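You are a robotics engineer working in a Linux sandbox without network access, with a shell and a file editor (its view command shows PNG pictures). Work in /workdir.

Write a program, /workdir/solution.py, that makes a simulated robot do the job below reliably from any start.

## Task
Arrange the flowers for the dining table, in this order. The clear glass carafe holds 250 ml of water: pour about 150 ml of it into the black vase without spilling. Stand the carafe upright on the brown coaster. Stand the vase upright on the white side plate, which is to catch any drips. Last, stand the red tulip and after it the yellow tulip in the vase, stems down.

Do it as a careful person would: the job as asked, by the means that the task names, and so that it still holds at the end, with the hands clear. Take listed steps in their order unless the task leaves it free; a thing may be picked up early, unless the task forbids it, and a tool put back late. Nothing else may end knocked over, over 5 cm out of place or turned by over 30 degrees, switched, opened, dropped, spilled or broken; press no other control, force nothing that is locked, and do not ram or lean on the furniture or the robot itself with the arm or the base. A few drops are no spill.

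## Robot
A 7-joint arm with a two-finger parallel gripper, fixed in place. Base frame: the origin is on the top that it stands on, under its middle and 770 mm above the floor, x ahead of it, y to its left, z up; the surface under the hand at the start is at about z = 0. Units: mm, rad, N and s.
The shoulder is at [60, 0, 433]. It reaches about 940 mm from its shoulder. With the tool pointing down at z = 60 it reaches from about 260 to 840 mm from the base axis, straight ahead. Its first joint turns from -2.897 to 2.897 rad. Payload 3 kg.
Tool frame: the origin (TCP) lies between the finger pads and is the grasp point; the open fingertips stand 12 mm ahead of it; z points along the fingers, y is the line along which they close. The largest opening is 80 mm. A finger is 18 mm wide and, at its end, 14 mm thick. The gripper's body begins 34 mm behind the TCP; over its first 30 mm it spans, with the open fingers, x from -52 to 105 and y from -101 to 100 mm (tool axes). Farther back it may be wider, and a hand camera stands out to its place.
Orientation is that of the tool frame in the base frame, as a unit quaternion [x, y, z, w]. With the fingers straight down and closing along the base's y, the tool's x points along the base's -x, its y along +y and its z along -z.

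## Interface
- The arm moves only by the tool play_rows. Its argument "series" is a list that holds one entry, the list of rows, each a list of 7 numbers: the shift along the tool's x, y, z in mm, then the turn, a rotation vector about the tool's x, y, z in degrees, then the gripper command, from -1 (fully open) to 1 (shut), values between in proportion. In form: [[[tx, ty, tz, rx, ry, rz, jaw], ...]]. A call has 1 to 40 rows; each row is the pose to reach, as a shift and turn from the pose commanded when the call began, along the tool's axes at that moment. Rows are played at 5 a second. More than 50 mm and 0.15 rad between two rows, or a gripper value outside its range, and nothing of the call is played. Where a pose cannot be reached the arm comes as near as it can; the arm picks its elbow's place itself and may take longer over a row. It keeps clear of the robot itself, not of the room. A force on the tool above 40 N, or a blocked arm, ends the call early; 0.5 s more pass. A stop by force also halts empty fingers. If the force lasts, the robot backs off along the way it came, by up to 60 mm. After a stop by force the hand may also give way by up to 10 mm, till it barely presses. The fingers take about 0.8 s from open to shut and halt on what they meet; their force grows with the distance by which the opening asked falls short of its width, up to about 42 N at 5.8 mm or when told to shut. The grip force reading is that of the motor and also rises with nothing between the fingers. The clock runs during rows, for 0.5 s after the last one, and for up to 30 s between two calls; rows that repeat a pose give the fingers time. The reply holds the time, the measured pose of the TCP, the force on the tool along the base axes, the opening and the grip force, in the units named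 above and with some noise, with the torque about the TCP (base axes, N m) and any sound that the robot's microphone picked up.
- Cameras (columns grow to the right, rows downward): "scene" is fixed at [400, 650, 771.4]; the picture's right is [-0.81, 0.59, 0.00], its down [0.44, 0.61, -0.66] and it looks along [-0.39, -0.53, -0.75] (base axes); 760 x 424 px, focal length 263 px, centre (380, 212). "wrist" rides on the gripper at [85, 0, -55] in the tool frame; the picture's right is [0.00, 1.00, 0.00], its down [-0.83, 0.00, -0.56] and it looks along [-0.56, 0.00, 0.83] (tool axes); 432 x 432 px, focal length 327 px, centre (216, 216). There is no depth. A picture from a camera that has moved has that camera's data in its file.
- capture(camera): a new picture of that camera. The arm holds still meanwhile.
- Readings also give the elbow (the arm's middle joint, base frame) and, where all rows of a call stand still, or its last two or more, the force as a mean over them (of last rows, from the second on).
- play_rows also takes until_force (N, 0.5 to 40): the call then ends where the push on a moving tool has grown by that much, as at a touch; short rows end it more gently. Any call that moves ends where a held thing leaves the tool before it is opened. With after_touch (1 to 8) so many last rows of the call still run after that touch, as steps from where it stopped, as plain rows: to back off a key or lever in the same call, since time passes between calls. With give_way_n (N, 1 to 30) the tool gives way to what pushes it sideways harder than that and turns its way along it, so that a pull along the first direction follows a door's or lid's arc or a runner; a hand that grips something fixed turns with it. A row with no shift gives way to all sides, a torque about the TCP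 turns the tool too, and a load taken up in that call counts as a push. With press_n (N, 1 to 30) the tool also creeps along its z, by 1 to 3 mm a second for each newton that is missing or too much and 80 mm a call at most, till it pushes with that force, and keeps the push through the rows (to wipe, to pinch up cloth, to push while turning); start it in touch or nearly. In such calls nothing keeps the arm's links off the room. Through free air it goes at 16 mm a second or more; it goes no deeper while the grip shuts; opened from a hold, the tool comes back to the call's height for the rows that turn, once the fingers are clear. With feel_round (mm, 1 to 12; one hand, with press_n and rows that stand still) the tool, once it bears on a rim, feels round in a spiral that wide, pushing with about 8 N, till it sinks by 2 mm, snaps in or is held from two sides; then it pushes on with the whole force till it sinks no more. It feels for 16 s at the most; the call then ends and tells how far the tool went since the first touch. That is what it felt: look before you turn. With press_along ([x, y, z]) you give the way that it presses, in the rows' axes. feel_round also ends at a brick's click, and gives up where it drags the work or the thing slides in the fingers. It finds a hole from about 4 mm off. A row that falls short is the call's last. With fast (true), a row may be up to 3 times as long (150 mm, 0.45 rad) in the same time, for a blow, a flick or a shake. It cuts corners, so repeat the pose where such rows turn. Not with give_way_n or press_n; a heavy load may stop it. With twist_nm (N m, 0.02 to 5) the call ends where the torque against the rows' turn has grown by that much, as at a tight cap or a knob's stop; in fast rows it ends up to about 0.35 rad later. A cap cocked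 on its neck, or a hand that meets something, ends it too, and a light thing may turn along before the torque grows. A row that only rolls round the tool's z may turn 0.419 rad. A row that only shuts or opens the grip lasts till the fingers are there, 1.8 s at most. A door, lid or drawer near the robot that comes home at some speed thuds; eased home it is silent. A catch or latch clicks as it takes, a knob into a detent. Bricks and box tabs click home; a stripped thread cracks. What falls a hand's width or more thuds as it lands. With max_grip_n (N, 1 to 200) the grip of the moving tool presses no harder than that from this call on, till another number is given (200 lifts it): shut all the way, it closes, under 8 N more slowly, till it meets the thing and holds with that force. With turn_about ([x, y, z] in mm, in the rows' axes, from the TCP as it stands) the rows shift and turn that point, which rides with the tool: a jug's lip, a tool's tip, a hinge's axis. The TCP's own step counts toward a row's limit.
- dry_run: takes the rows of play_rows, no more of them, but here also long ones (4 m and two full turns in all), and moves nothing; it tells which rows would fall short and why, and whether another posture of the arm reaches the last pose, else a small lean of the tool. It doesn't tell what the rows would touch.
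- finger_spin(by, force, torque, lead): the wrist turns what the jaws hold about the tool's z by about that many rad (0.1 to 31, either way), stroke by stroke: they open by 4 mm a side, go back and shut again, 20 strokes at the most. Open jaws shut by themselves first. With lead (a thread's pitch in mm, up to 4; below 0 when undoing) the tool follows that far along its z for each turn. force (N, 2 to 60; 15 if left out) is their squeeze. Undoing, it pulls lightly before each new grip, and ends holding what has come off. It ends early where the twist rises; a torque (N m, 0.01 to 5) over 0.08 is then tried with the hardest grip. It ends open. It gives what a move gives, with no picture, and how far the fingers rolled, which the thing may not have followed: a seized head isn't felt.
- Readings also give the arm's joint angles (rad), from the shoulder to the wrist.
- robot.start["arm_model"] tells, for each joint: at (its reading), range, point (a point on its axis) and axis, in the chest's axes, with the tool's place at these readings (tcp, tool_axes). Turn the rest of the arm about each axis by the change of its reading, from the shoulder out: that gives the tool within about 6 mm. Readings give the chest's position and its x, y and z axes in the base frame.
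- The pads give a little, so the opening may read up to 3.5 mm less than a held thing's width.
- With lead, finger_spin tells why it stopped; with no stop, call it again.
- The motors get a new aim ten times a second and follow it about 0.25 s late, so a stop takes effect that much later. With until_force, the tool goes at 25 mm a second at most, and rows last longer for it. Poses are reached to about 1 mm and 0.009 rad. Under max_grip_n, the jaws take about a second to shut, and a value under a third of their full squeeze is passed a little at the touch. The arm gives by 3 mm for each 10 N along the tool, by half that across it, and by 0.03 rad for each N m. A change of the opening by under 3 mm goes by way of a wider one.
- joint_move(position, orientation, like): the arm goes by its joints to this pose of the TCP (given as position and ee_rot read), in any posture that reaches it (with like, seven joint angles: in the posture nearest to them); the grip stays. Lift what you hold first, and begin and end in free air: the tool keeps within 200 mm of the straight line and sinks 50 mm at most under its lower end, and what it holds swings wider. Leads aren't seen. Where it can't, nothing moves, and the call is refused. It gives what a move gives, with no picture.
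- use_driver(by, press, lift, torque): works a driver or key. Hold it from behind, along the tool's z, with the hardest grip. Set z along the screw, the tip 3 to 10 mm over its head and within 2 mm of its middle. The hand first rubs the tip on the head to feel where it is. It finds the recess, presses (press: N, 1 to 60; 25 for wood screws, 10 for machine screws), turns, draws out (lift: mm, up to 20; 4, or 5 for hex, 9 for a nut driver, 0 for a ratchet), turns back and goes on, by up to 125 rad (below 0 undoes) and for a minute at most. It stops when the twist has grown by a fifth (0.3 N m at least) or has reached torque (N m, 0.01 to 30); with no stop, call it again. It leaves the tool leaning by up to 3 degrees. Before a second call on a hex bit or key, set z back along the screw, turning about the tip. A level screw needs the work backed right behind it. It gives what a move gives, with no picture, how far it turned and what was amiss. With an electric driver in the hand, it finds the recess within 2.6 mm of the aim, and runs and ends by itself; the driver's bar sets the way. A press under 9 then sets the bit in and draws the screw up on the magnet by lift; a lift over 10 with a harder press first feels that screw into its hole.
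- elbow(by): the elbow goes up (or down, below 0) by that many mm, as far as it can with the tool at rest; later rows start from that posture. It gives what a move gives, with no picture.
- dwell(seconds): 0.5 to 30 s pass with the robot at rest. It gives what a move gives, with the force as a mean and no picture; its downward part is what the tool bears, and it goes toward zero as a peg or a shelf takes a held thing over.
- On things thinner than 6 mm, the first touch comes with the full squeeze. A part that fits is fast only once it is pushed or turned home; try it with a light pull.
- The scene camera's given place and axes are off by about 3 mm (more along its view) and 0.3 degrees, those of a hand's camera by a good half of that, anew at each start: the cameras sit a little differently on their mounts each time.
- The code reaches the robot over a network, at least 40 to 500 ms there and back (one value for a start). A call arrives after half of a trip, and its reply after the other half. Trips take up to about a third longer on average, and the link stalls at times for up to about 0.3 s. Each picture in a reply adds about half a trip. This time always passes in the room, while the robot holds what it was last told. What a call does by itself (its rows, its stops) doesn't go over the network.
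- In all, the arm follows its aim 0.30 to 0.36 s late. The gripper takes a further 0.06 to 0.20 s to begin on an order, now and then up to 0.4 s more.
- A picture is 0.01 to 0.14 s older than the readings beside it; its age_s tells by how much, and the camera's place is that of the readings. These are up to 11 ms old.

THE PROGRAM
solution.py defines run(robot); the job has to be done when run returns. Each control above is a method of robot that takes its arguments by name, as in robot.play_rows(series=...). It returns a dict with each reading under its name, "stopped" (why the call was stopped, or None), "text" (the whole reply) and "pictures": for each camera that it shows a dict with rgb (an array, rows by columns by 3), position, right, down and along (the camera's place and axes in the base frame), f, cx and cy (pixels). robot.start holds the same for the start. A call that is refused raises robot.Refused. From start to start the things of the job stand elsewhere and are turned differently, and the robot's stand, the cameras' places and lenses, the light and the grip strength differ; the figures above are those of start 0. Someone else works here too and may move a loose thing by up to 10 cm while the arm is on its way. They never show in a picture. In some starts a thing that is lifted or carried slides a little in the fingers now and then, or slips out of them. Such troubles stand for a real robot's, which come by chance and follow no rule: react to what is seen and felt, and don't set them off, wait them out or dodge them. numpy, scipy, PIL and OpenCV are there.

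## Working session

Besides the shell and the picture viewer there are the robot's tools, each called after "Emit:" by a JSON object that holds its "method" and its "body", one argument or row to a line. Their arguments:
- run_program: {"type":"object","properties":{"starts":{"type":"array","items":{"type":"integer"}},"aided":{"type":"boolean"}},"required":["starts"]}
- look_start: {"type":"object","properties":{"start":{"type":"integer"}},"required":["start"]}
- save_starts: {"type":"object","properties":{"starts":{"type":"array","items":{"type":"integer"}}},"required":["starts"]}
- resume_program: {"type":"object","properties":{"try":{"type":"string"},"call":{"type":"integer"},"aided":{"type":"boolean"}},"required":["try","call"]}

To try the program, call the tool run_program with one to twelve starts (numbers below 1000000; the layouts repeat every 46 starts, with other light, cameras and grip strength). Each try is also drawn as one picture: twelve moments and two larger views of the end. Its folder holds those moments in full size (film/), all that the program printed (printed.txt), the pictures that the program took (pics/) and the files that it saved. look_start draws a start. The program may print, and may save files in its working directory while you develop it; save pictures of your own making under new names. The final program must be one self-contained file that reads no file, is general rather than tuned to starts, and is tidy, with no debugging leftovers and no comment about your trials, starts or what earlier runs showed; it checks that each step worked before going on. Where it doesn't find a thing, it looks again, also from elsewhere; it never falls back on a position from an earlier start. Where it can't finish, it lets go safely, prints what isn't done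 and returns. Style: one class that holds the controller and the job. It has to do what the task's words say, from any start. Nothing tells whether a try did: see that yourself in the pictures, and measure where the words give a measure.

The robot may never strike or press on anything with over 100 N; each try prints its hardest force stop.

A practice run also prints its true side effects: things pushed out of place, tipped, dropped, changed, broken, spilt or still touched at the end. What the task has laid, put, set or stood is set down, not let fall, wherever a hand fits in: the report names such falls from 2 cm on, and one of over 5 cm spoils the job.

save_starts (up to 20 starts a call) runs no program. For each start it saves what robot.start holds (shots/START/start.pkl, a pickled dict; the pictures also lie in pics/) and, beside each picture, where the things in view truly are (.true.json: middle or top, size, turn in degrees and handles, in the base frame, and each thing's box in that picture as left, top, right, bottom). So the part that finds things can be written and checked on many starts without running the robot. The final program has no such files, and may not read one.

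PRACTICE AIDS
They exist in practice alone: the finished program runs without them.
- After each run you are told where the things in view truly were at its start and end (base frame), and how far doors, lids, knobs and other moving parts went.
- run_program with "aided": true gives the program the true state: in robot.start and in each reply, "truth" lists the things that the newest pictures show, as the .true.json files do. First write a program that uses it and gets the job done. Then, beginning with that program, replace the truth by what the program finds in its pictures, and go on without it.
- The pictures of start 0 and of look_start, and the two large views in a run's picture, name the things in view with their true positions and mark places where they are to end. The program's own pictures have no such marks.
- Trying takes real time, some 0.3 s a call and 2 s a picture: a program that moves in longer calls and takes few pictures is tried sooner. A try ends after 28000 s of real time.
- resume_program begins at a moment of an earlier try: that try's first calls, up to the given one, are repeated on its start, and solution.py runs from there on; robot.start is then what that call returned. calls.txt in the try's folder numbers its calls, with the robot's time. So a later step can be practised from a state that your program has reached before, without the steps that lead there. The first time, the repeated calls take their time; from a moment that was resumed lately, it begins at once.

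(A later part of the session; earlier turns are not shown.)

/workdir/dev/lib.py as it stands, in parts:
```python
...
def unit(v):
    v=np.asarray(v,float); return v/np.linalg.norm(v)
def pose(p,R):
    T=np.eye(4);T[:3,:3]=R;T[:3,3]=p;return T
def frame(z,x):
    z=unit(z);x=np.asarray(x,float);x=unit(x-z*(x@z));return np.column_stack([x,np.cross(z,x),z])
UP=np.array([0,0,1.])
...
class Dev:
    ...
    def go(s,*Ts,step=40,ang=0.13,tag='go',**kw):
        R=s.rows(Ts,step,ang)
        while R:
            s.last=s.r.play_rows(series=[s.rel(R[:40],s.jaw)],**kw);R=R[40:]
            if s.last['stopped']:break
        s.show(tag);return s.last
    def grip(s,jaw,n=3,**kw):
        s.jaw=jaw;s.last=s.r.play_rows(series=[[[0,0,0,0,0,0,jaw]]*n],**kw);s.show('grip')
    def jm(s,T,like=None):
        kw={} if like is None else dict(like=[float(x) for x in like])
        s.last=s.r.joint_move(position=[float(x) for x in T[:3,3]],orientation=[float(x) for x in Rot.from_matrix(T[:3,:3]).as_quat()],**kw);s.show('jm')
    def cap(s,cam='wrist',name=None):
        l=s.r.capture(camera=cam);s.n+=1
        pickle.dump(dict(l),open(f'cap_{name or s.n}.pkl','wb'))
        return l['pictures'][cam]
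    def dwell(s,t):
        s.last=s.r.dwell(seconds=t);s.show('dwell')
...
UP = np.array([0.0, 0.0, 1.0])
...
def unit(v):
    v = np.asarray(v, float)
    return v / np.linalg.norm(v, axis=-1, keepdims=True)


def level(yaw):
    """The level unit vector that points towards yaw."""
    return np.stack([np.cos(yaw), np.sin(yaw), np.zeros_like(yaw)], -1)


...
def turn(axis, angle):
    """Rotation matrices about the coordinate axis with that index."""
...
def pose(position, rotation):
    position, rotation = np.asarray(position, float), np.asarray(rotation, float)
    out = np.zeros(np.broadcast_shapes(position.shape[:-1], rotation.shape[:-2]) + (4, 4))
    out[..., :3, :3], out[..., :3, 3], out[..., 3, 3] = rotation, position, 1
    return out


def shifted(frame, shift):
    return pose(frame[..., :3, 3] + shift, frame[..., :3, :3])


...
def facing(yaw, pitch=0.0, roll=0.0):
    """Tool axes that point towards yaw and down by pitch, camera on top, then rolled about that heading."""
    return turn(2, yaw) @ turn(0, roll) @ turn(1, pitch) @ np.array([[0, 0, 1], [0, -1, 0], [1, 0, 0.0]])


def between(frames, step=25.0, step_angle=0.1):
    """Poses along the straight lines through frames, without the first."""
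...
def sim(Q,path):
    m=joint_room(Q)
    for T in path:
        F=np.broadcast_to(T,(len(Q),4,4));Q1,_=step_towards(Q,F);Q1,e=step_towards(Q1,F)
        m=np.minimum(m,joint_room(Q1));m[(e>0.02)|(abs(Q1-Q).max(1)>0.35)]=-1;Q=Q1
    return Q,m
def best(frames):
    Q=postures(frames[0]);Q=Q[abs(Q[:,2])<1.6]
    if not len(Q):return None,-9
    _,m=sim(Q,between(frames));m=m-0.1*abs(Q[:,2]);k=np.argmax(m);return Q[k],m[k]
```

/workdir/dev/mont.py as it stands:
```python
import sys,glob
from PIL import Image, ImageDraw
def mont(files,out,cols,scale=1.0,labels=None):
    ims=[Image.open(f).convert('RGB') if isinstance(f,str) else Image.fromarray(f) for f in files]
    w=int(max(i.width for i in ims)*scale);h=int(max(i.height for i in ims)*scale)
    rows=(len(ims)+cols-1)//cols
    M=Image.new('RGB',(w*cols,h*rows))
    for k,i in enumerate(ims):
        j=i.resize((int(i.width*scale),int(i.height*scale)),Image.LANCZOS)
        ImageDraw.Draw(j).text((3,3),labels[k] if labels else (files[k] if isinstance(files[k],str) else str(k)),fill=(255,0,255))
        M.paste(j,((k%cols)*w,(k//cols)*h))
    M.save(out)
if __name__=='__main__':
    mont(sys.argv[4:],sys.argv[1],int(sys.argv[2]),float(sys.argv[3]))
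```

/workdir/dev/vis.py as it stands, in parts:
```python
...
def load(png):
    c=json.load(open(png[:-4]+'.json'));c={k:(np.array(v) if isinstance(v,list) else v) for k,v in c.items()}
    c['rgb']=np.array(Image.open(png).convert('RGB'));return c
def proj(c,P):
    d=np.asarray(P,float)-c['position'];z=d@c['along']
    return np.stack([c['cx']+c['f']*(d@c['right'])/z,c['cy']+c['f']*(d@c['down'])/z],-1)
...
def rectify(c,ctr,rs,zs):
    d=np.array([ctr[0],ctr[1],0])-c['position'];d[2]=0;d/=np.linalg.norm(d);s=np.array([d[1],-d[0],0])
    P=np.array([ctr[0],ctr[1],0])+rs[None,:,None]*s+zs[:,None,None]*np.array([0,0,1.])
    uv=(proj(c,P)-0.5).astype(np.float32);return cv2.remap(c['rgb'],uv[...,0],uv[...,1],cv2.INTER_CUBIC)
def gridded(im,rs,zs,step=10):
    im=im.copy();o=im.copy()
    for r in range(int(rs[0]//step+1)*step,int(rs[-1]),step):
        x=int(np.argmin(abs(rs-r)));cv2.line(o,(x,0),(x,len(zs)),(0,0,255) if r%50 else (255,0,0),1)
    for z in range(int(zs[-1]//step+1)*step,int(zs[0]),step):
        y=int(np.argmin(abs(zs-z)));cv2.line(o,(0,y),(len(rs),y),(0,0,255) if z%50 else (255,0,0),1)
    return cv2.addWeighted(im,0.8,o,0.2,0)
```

View /workdir/dev/m.png

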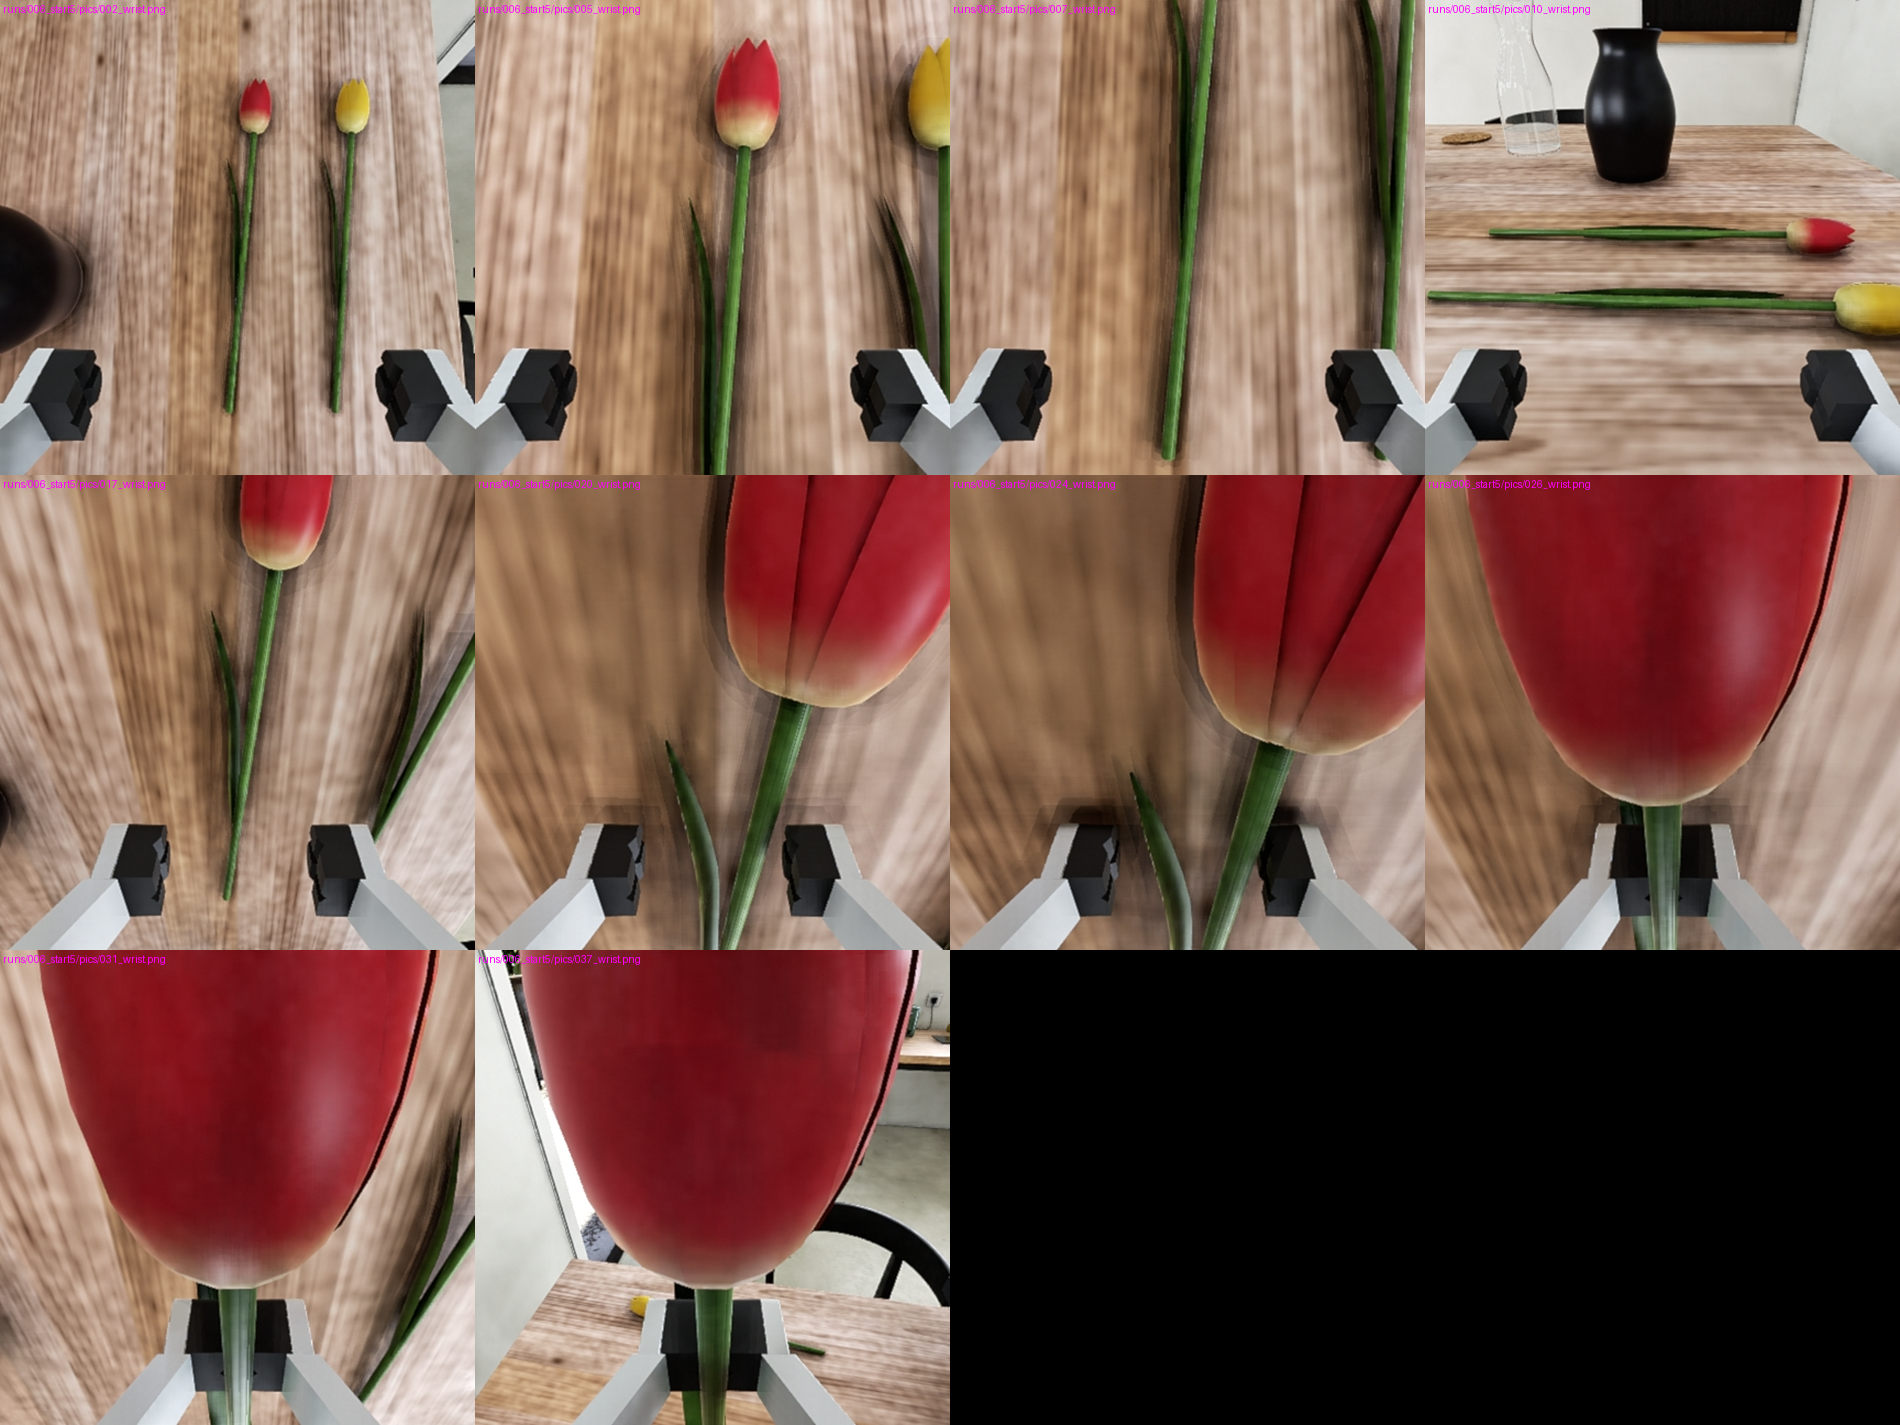

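```bash
cd /workdir; python3 - <<'E'
import sys;sys.path.insert(0,'/workdir/dev')
from vis import *
def top(c,z,xs,ys):
    P=np.stack(np.broadcast_arrays(xs[None,:],ys[:,None],z),-1)
    uv=(proj(c,P)-0.5).astype(np.float32);return cv2.remap(c['rgb'],uv[...,0],uv[...,1],cv2.INTER_CUBIC)
xs=np.arange(-200,200,.25);ys=np.arange(40,-40,-.25)
zz=(4+(xs+181)/362*15)[None,:]
a=gridded(top(load('runs/006_start5/pics/002_wrist.png'),zz,xs+531,ys+90),xs,ys)
b=gridded(top(load('runs/006_start5/pics/005_wrist.png'),zz,xs+531,ys+90),xs,ys)
rs=np.arange(-80,80,.25);zs=np.arange(215,-10,-.25)
v=gridded(rectify(load('runs/006_start5/pics/010_wrist.png'),[484,316],rs,zs),rs,zs)
w=gridded(rectify(load('runs/005_start0/pics/005_wrist.png'),[342,187],rs,zs),rs,zs)
M=np.zeros((640+900,1600,3),np.uint8);M[:320]=a;M[320:640]=b;M[640:,:640]=v;M[640:,640:1280]=w
Image.fromarray(M).save('dev/m.png')
E
grep -o '"name": "side plate", "centre"[^}]*' runs/005_start0/pics/*.json | head -2; python3 -c "
import pickle
d=pickle.load(open('/workdir/runs/005_start0/cap_3.pkl','rb'));print(d['truth'])"
```

```text
[{'name': 'carafe', 'centre': [447.0, 385.0, 125.0], 'size': [98.0, 98.0, 250.0], 'yaw': 135.0, 'tilt': 0, 'foot_top_z': [0.0, 250.0]}, {'name': 'vase', 'centre': [342.0, 187.0, 100.0], 'size': [135.0, 131.0, 199.0], 'yaw': -123.0, 'tilt': 0, 'foot_top_z': [0.0, 199.0]}, {'name': 'coaster', 'centre': [46.0, 342.0, 3.0], 'size': [100.0, 100.0, 6.0], 'yaw': -127.0, 'tilt': 0, 'foot_top_z': [0.0, 6.0]}, {'name': 'side plate', 'top': [235.0, -100.0, 6.0], 'size': [117.0, 117.0], 'yaw': 51.0}, {'name': 'tulip', 'centre': [665.0, 156.0, 8.0], 'size': [36.0, 49.0, 362.0], 'yaw': -45.0, 'tilt': 88, 'foot_top_z': [-24.0, 41.0]}, {'name': 'tulip', 'centre': [744.0, 78.0, 9.0], 'size': [36.0, 48.0, 362.0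], 'yaw': -45.0, 'tilt': 88, 'foot_top_z': [-24.0, 41.0]}]
```

View /workdir/dev/m.png

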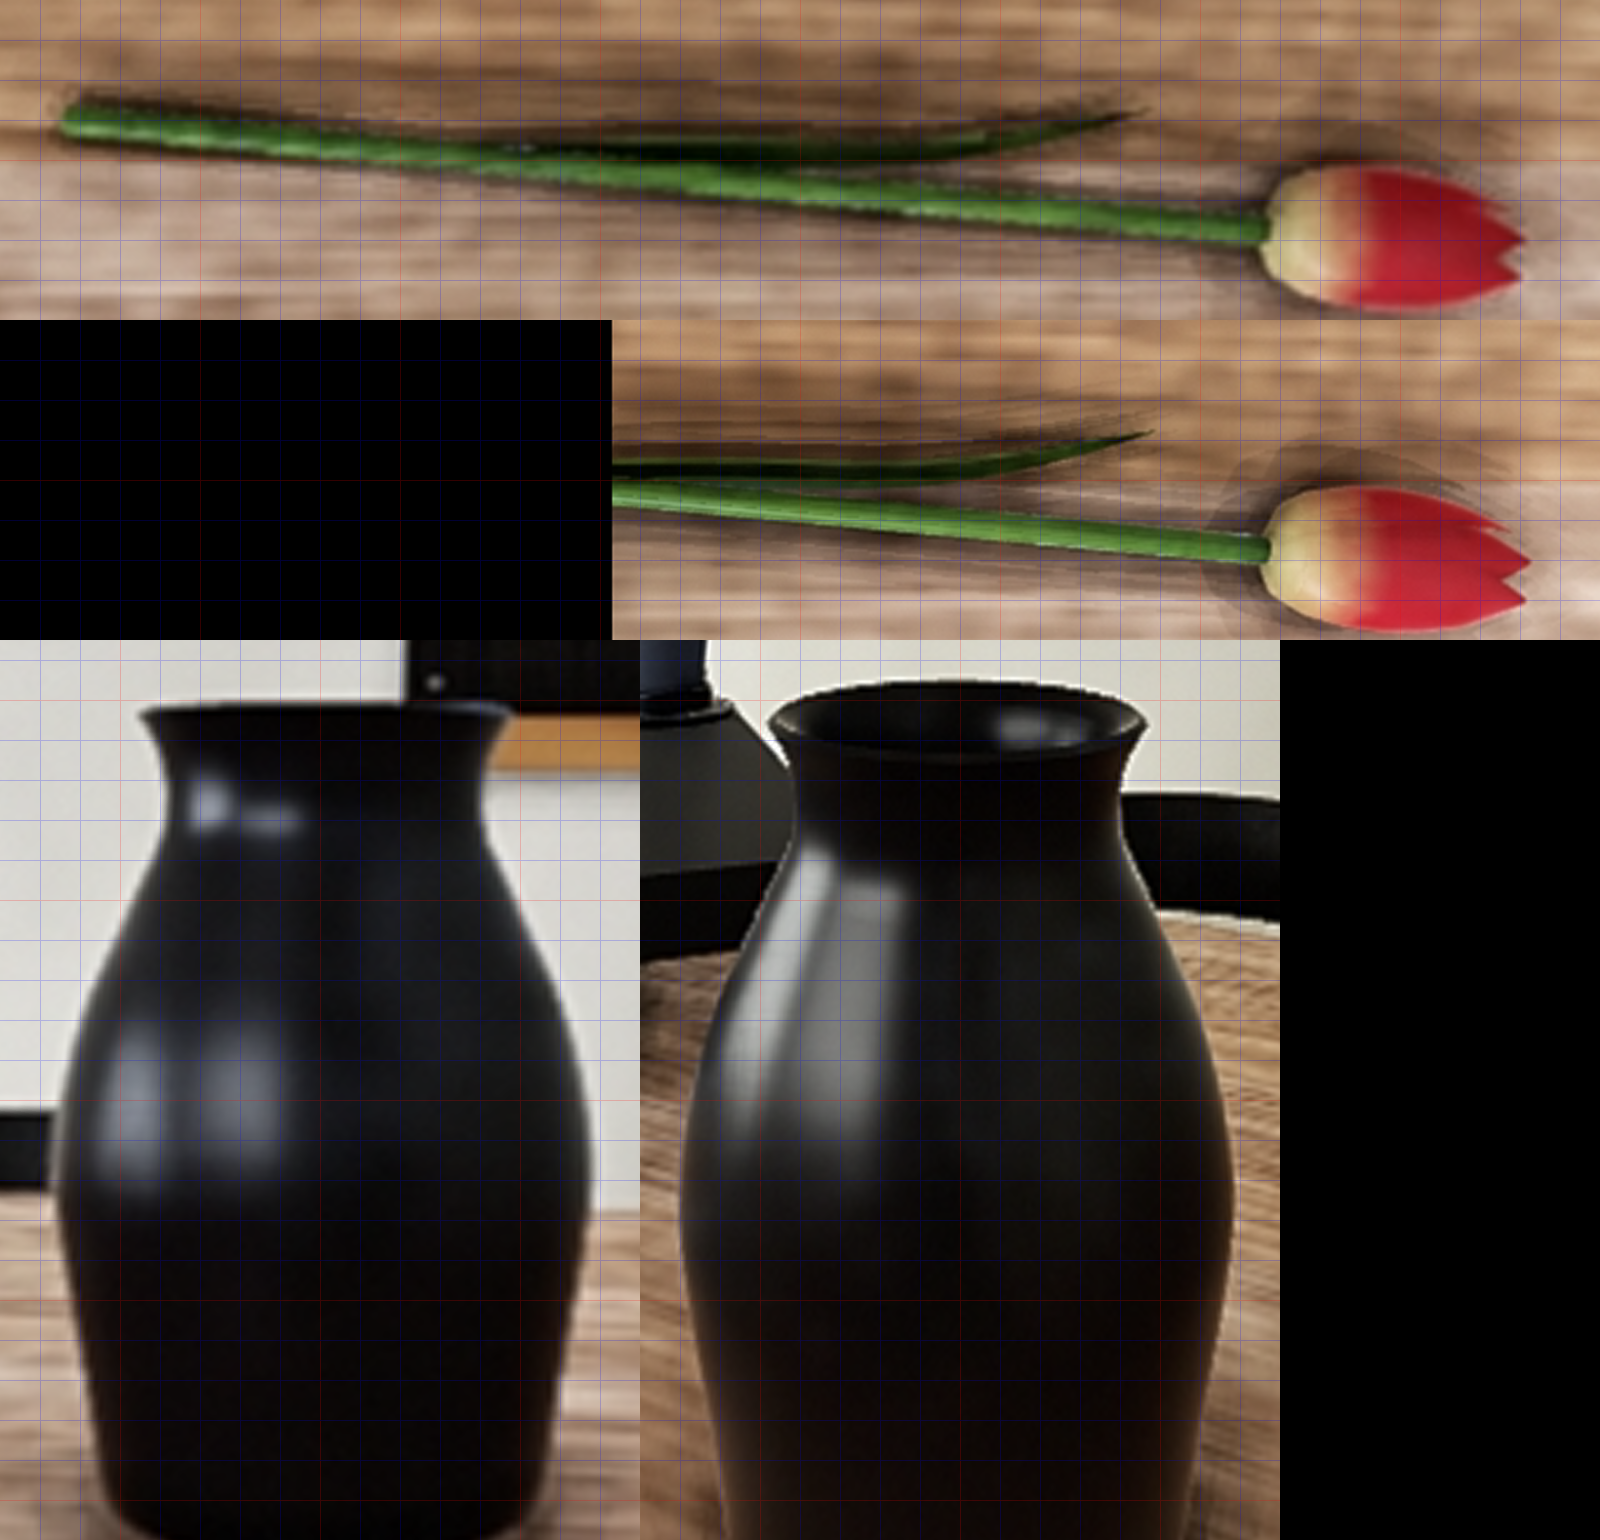

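```bash
cd /workdir
cat dev/lib.py > solution.py; cat >> solution.py <<'E'
def run(robot):
    d=Dev(robot);d.show=lambda tag='':print(tag,d.last['clock'],d.last['position'],d.last['force'],d.last['gripper_width'],d.last['grasp_force'],(d.last['stopped'] or '')[:60])
    def thing(n):
        l=robot.capture(camera='scene');return [(t['centre'],t['yaw'],t['tilt'],t['foot_top_z']) for t in l['truth'] if t['name']==n and 'centre' in t]
    def weigh(t=2):
        d.last=robot.dwell(seconds=t);print('   weigh',d.last['mean force'],d.last['moment'],d.last['position'],d.last['gripper_width'],d.last['clock']);return d.last['mean force'][2]
    v=np.array([484,316,0.])
    for k,t in enumerate(([531,90,0.],[531,-21,0.])):
        g=np.array(t)+[102,-16.1,0];h=level(np.radians(-5.2));beta=np.radians((0,20)[k])
        R=frame(-UP,h)@turn(1,beta)
        G=pose(g+UP*(15,17)[k],R);P=shifted(G,UP*120)
        d.jm(shifted(P,UP*250),best([shifted(P,UP*250),G])[0]);d.grip(0.35,3);d.go(P);d.go(P);d.cap()
        d.go(shifted(G,UP*15),step=15);d.go(G,step=4,until_force=3);d.cap()
        d.grip(1,5,max_grip_n=(200,15)[k]);print(thing('tulip'))
        d.go(shifted(d.T(),UP*80),step=10);d.cap();print(thing('tulip'))
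        d.go(shifted(d.T(),UP*420),step=30)
        Ts=[pose(v+UP*530,facing(np.radians(y),-beta+0.03)) for y in range(0,360,20)];T0=d.T();q=np.array([d.last['joint angles']])
        ms=[sim(q,between([T0,T,shifted(T,-UP*230)]))[1][0] for T in Ts];T=Ts[int(np.argmax(ms))];print(max(ms),20*np.argmax(ms))
        d.go(T,step=25,ang=0.08);d.go(T);d.cap();print(thing('tulip'))
        d.go(shifted(T,-UP*200),step=10,until_force=3);d.go(shifted(T,-UP*260),step=3,until_force=2);weigh();print(thing('tulip'));d.cap()
        d.grip(0.5,8);print(thing('tulip'));d.cap();d.grip(-1,8);print(thing('tulip'));d.cap()
        T=d.T();d.go(shifted(T,-unit(T[:3,2]*[1,1,0])*130),step=10);print(thing('tulip'));weigh(5);print(thing('tulip'));d.cap()
        d.go(shifted(d.T(),UP*230))
E
```

```text
(no output)
```

Emit:
{"method": "run_program", "body": {
  "starts": [5],
  "aided": true
}}

```text
start 5: the program ran to its end; ended at 132 s after 70 calls; force stops 0; side effects: none; picture: runs/007_start5/film.png
truly, at the start (base frame, mm): carafe middle [284.0, 458.0, 125.0], turned 35.0 degrees; vase middle [484.0, 316.0, 100.0], turned 102.0 degrees; coaster middle [102.0, 565.0, 3.0], turned 149.0 degrees; side plate top [40.0, 299.0, 6.0], turned -22.0 degrees; tulip middle [531.0, 90.0, 8.0], turned -90.0 degrees; tulip middle [531.0, -21.0, 9.0], turned -90.0 degrees
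truly, at the end (base frame, mm): carafe middle [284.0, 458.0, 125.0], turned 35.0 degrees; vase middle [484.0, 316.0, 100.0], turned 102.0 degrees; coaster middle [102.0, 565.0, 3.0], turned 149.0 degrees; tulip middle [507.0, 309.0, 177.0], turned -50.0 degrees; tulip middle [485.0, 293.0, 179.0], turned -4.0 degrees
 [484.5, 315.2, 292.3] [-0.5, 0.5, -0.3] 79.9 0.1 
[([507.0, 314.0, 177.0], -51.0, 21, [-3.0, 356.0]), ([531.0, -21.0, 9.0], -90.0, 88, [-24.0, 41.0])]
go 59.5 [385.4, 398.7, 292.0] [2.0, -0.7, 1.4] 79.9 0.1 
[([507.0, 314.0, 177.0], -51.0, 21, [-3.0, 356.0]), ([531.0, -21.0, 9.0], -90.0, 88, [-24.0, 41.0])]
   weigh [1.09, -0.9, 0.57] [-0.01, 0.0, 0.0] [385.4, 398.8, 292.0] 79.9 65.7
[([507.0, 314.0, 177.0], -51.0, 21, [-3.0, 356.0]), ([531.0, -21.0, 9.0], -90.0, 88, [-24.0, 41.0])]
go 68.7 [384.0, 397.7, 521.0] [-0.3, 0.3, -0.1] 79.9 0.2 
jm 71.8 [632.8, -37.6, 387.2] [0.6, -0.7, 0.6] 79.9 0.0 
grip 74.0 [632.9, -37.2, 387.1] [-0.1, 0.9, -0.2] 25.7 0.0 
go 76.3 [634.7, -36.6, 135.4] [-0.4, -0.5, -0.4] 25.7 0.0 
go 77.4 [633.8, -36.9, 137.8] [0.1, 0.4, -0.2] 25.7 0.1 
go 80.3 [630.7, -37.3, 32.1] [-0.4, 0.2, -0.8] 25.7 0.1 
go 82.0 [633.0, -37.8, 17.6] [-0.4, -0.1, 0.5] 25.7 0.0 
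grip 85.5 [633.1, -37.6, 17.7] [0.0, 0.0, -0.2] 5.9 30.4 
[([507.0, 314.0, 177.0], -51.0, 21, [-3.0, 356.0]), ([531.0, -22.0, 9.0], -90.0, 88, [-24.0, 41.0])]
go 88.4 [633.1, -37.3, 98.1] [-0.1, 0.0, -0.5] 5.9 29.6 
[([507.0, 314.0, 177.0], -51.0, 21, [-3.0, 356.0]), ([531.0, -22.0, 89.0], -90.0, 88, [56.0, 122.0])]
go 93.0 [633.2, -36.7, 518.4] [-0.1, 0.2, -0.2] 5.9 29.7 
0.0789598624189447 240
go 100.0 [483.6, 316.1, 528.8] [0.1, 0.7, 0.6] 5.9 29.6 
go 101.1 [483.6, 315.9, 529.9] [-0.4, 0.2, -0.8] 5.9 29.9 
[([485.0, 308.0, 426.0], -143.0, 0, [245.0, 607.0])]
go 109.0 [484.3, 317.0, 383.6] [0.3, 0.1, 1.0] 5.9 29.9 stopped in row 16: the force on the tool changed by as much 
go 110.3 [484.3, 316.5, 383.5] [-0.5, 1.0, 1.5] 5.9 29.5 stopped in row 2: the force on the tool changed by as much a
   weigh [0.24, 0.55, 1.53] [0.06, -0.1, 0.01] [484.3, 316.6, 383.6] 5.9 113.1
[([486.0, 309.0, 280.0], -143.0, 0, [99.0, 461.0])]
grip 116.6 [484.3, 316.6, 383.6] [0.1, 0.3, -0.3] 20.1 0.2 
[([476.0, 304.0, 267.0], -142.0, 6, [85.0, 449.0])]
grip 120.3 [484.4, 316.6, 383.9] [0.7, -0.5, -0.9] 79.5 0.1 
[([507.0, 309.0, 177.0], -50.0, 20, [-3.0, 358.0]), ([485.0, 293.0, 179.0], -4.0, 22, [0.0, 358.0])]
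go 122.8 [494.0, 332.3, 384.0] [0.3, -0.1, 0.6] 79.5 0.0 
[([507.0, 309.0, 177.0], -50.0, 20, [-3.0, 358.0]), ([485.0, 293.0, 179.0], -4.0, 22, [0.0, 358.0])]
   weigh [0.02, 0.08, 0.07] [-0.01, 0.03, 0.01] [493.9, 332.4, 384.2] 79.5 128.9
[([507.0, 309.0, 177.0], -50.0, 20, [-3.0, 358.0]), ([485.0, 293.0, 179.0], -4.0, 22, [0.0, 358.0])]
go 132.0 [493.8, 333.2, 613.0] [0.0, 0.2, 0.3] 79.5 0.0
```

```bash
cd /workdir; R=$(ls -d runs/* | tail -1); cat $R/printed.txt | cut -c1-190 |head -40;  python3 dev/mont.py dev/m.png 6 0.7 $(ls $R/pics/*wrist.png | sed -n 2,17p) $R/film/10*; python3 - $R <<'E'
import sys,glob;sys.path.insert(0,'dev')
from PIL import Image
fs=sorted(glob.glob(sys.argv[1]+'/pics/*scene.png'))[1:]
M=Image.new('RGB',(240*8,520))
for i,f in enumerate(fs[:16]):M.paste(Image.open(f).crop((240,130,480,390)),(i%8*240,i//8*260))
M.save('dev/m2.png')
E
python3 dev/mont.py dev/m.png 8 0.55 $(ls $R/pics/*wrist.png | sed -n 2,17p)
```

```text
jm 5.5 [633.0, 74.4, 384.7] [0.2, -0.2, -0.2] 80.1 0.0 
grip 7.7 [633.0, 73.9, 384.8] [0.4, 0.1, 0.0] 25.4 0.0 
go 10.0 [633.2, 73.7, 135.8] [0.2, 0.3, 0.5] 25.4 0.1 
go 11.1 [633.1, 73.5, 134.5] [0.5, -0.5, -1.2] 25.4 0.0 
go 13.8 [633.0, 75.9, 30.5] [0.4, 1.1, -0.1] 25.4 0.1 
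go 15.5 [633.2, 74.3, 14.7] [-0.8, -0.4, 0.7] 25.4 0.1 
grip 18.0 [633.0, 74.3, 14.7] [-0.1, 0.3, 0.0] 6.2 33.1 
[([531.0, 90.0, 8.0], -90.0, 88, [-24.0, 41.0]), ([531.0, -21.0, 9.0], -90.0, 88, [-24.0, 41.0])]
go 21.0 [633.9, 73.0, 93.6] [-0.1, 0.0, -0.7] 6.2 33.4 
[([532.0, 88.0, 88.0], -91.0, 88, [57.0, 120.0]), ([531.0, -21.0, 9.0], -90.0, 88, [-24.0, 41.0])]
go 25.5 [633.2, 73.1, 514.9] [0.1, 0.1, -0.4] 6.2 33.4 
0.6191689269768241 320
go 30.8 [483.7, 317.0, 530.1] [-0.3, 0.1, -0.6] 6.1 32.7 
go 31.9 [483.2, 315.6, 530.1] [0.1, 0.7, 0.1] 6.1 33.1 
[([488.0, 319.0, 427.0], -67.0, 0, [246.0, 608.0]), ([531.0, -21.0, 9.0], -90.0, 88, [-24.0, 41.0])]
go 41.6 [485.5, 314.9, 329.8] [-1.0, -0.2, -0.1] 6.1 32.6 
go 45.3 [485.5, 315.2, 292.3] [0.2, 0.3, 1.8] 6.1 32.8 stopped in row 15: the force on the tool changed by as much 
   weigh [0.0, -0.17, 0.15] [-0.01, -0.01, -0.03] [484.5, 315.2, 292.4] 6.1 48.0
[([490.0, 318.0, 189.0], -66.0, 0, [8.0, 370.0]), ([531.0, -21.0, 9.0], -90.0, 88, [-24.0, 41.0])]
grip 51.5 [484.5, 315.2, 292.3] [-0.5, -0.6, 0.4] 19.9 0.1 
[([496.0, 318.0, 189.0], -65.0, 2, [7.0, 371.0]), ([531.0, -21.0, 9.0], -90.0, 88, [-24.0, 41.0])]
grip 55.2 [484.5, 315.2, 292.3] [-0.5, 0.5, -0.3] 79.9 0.1 
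[([507.0, 314.0, 177.0], -51.0, 21, [-3.0, 356.0]), ([531.0, -21.0, 9.0], -90.0, 88, [-24.0, 41.0])]
go 59.5 [385.4, 398.7, 292.0] [2.0, -0.7, 1.4] 79.9 0.1 
[([507.0, 314.0, 177.0], -51.0, 21, [-3.0, 356.0]), ([531.0, -21.0, 9.0], -90.0, 88, [-24.0, 41.0])]
   weigh [1.09, -0.9, 0.57] [-0.01, 0.0, 0.0] [385.4, 398.8, 292.0] 79.9 65.7
[([507.0, 314.0, 177.0], -51.0, 21, [-3.0, 356.0]), ([531.0, -21.0, 9.0], -90.0, 88, [-24.0, 41.0])]
go 68.7 [384.0, 397.7, 521.0] [-0.3, 0.3, -0.1] 79.9 0.2 
jm 71.8 [632.8, -37.6, 387.2] [0.6, -0.7, 0.6] 79.9 0.0 
grip 74.0 [632.9, -37.2, 387.1] [-0.1, 0.9, -0.2] 25.7 0.0 
go 76.3 [634.7, -36.6, 135.4] [-0.4, -0.5, -0.4] 25.7 0.0 
go 77.4 [633.8, -36.9, 137.8] [0.1, 0.4, -0.2] 25.7 0.1 
go 80.3 [630.7, -37.3, 32.1] [-0.4, 0.2, -0.8] 25.7 0.1 
go 82.0 [633.0, -37.8, 17.6] [-0.4, -0.1, 0.5] 25.7 0.0 
grip 85.5 [633.1, -37.6, 17.7] [0.0, 0.0, -0.2] 5.9 30.4 
[([507.0, 314.0, 177.0], -51.0, 21, [-3.0, 356.0]), ([531.0, -22.0, 9.0], -90.0, 88, [-24.0, 41.0])]
go 88.4 [633.1, -37.3, 98.1] [-0.1, 0.0, -0.5] 5.9 29.6 
[([507.0, 314.0, 177.0], -51.0, 21, [-3.0, 356.0]), ([531.0, -22.0, 89.0], -90.0, 88, [56.0, 122.0])]
go 93.0 [633.2, -36.7, 518.4] [-0.1, 0.2, -0.2] 5.9 29.7 
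0.0789598624189447 240
```

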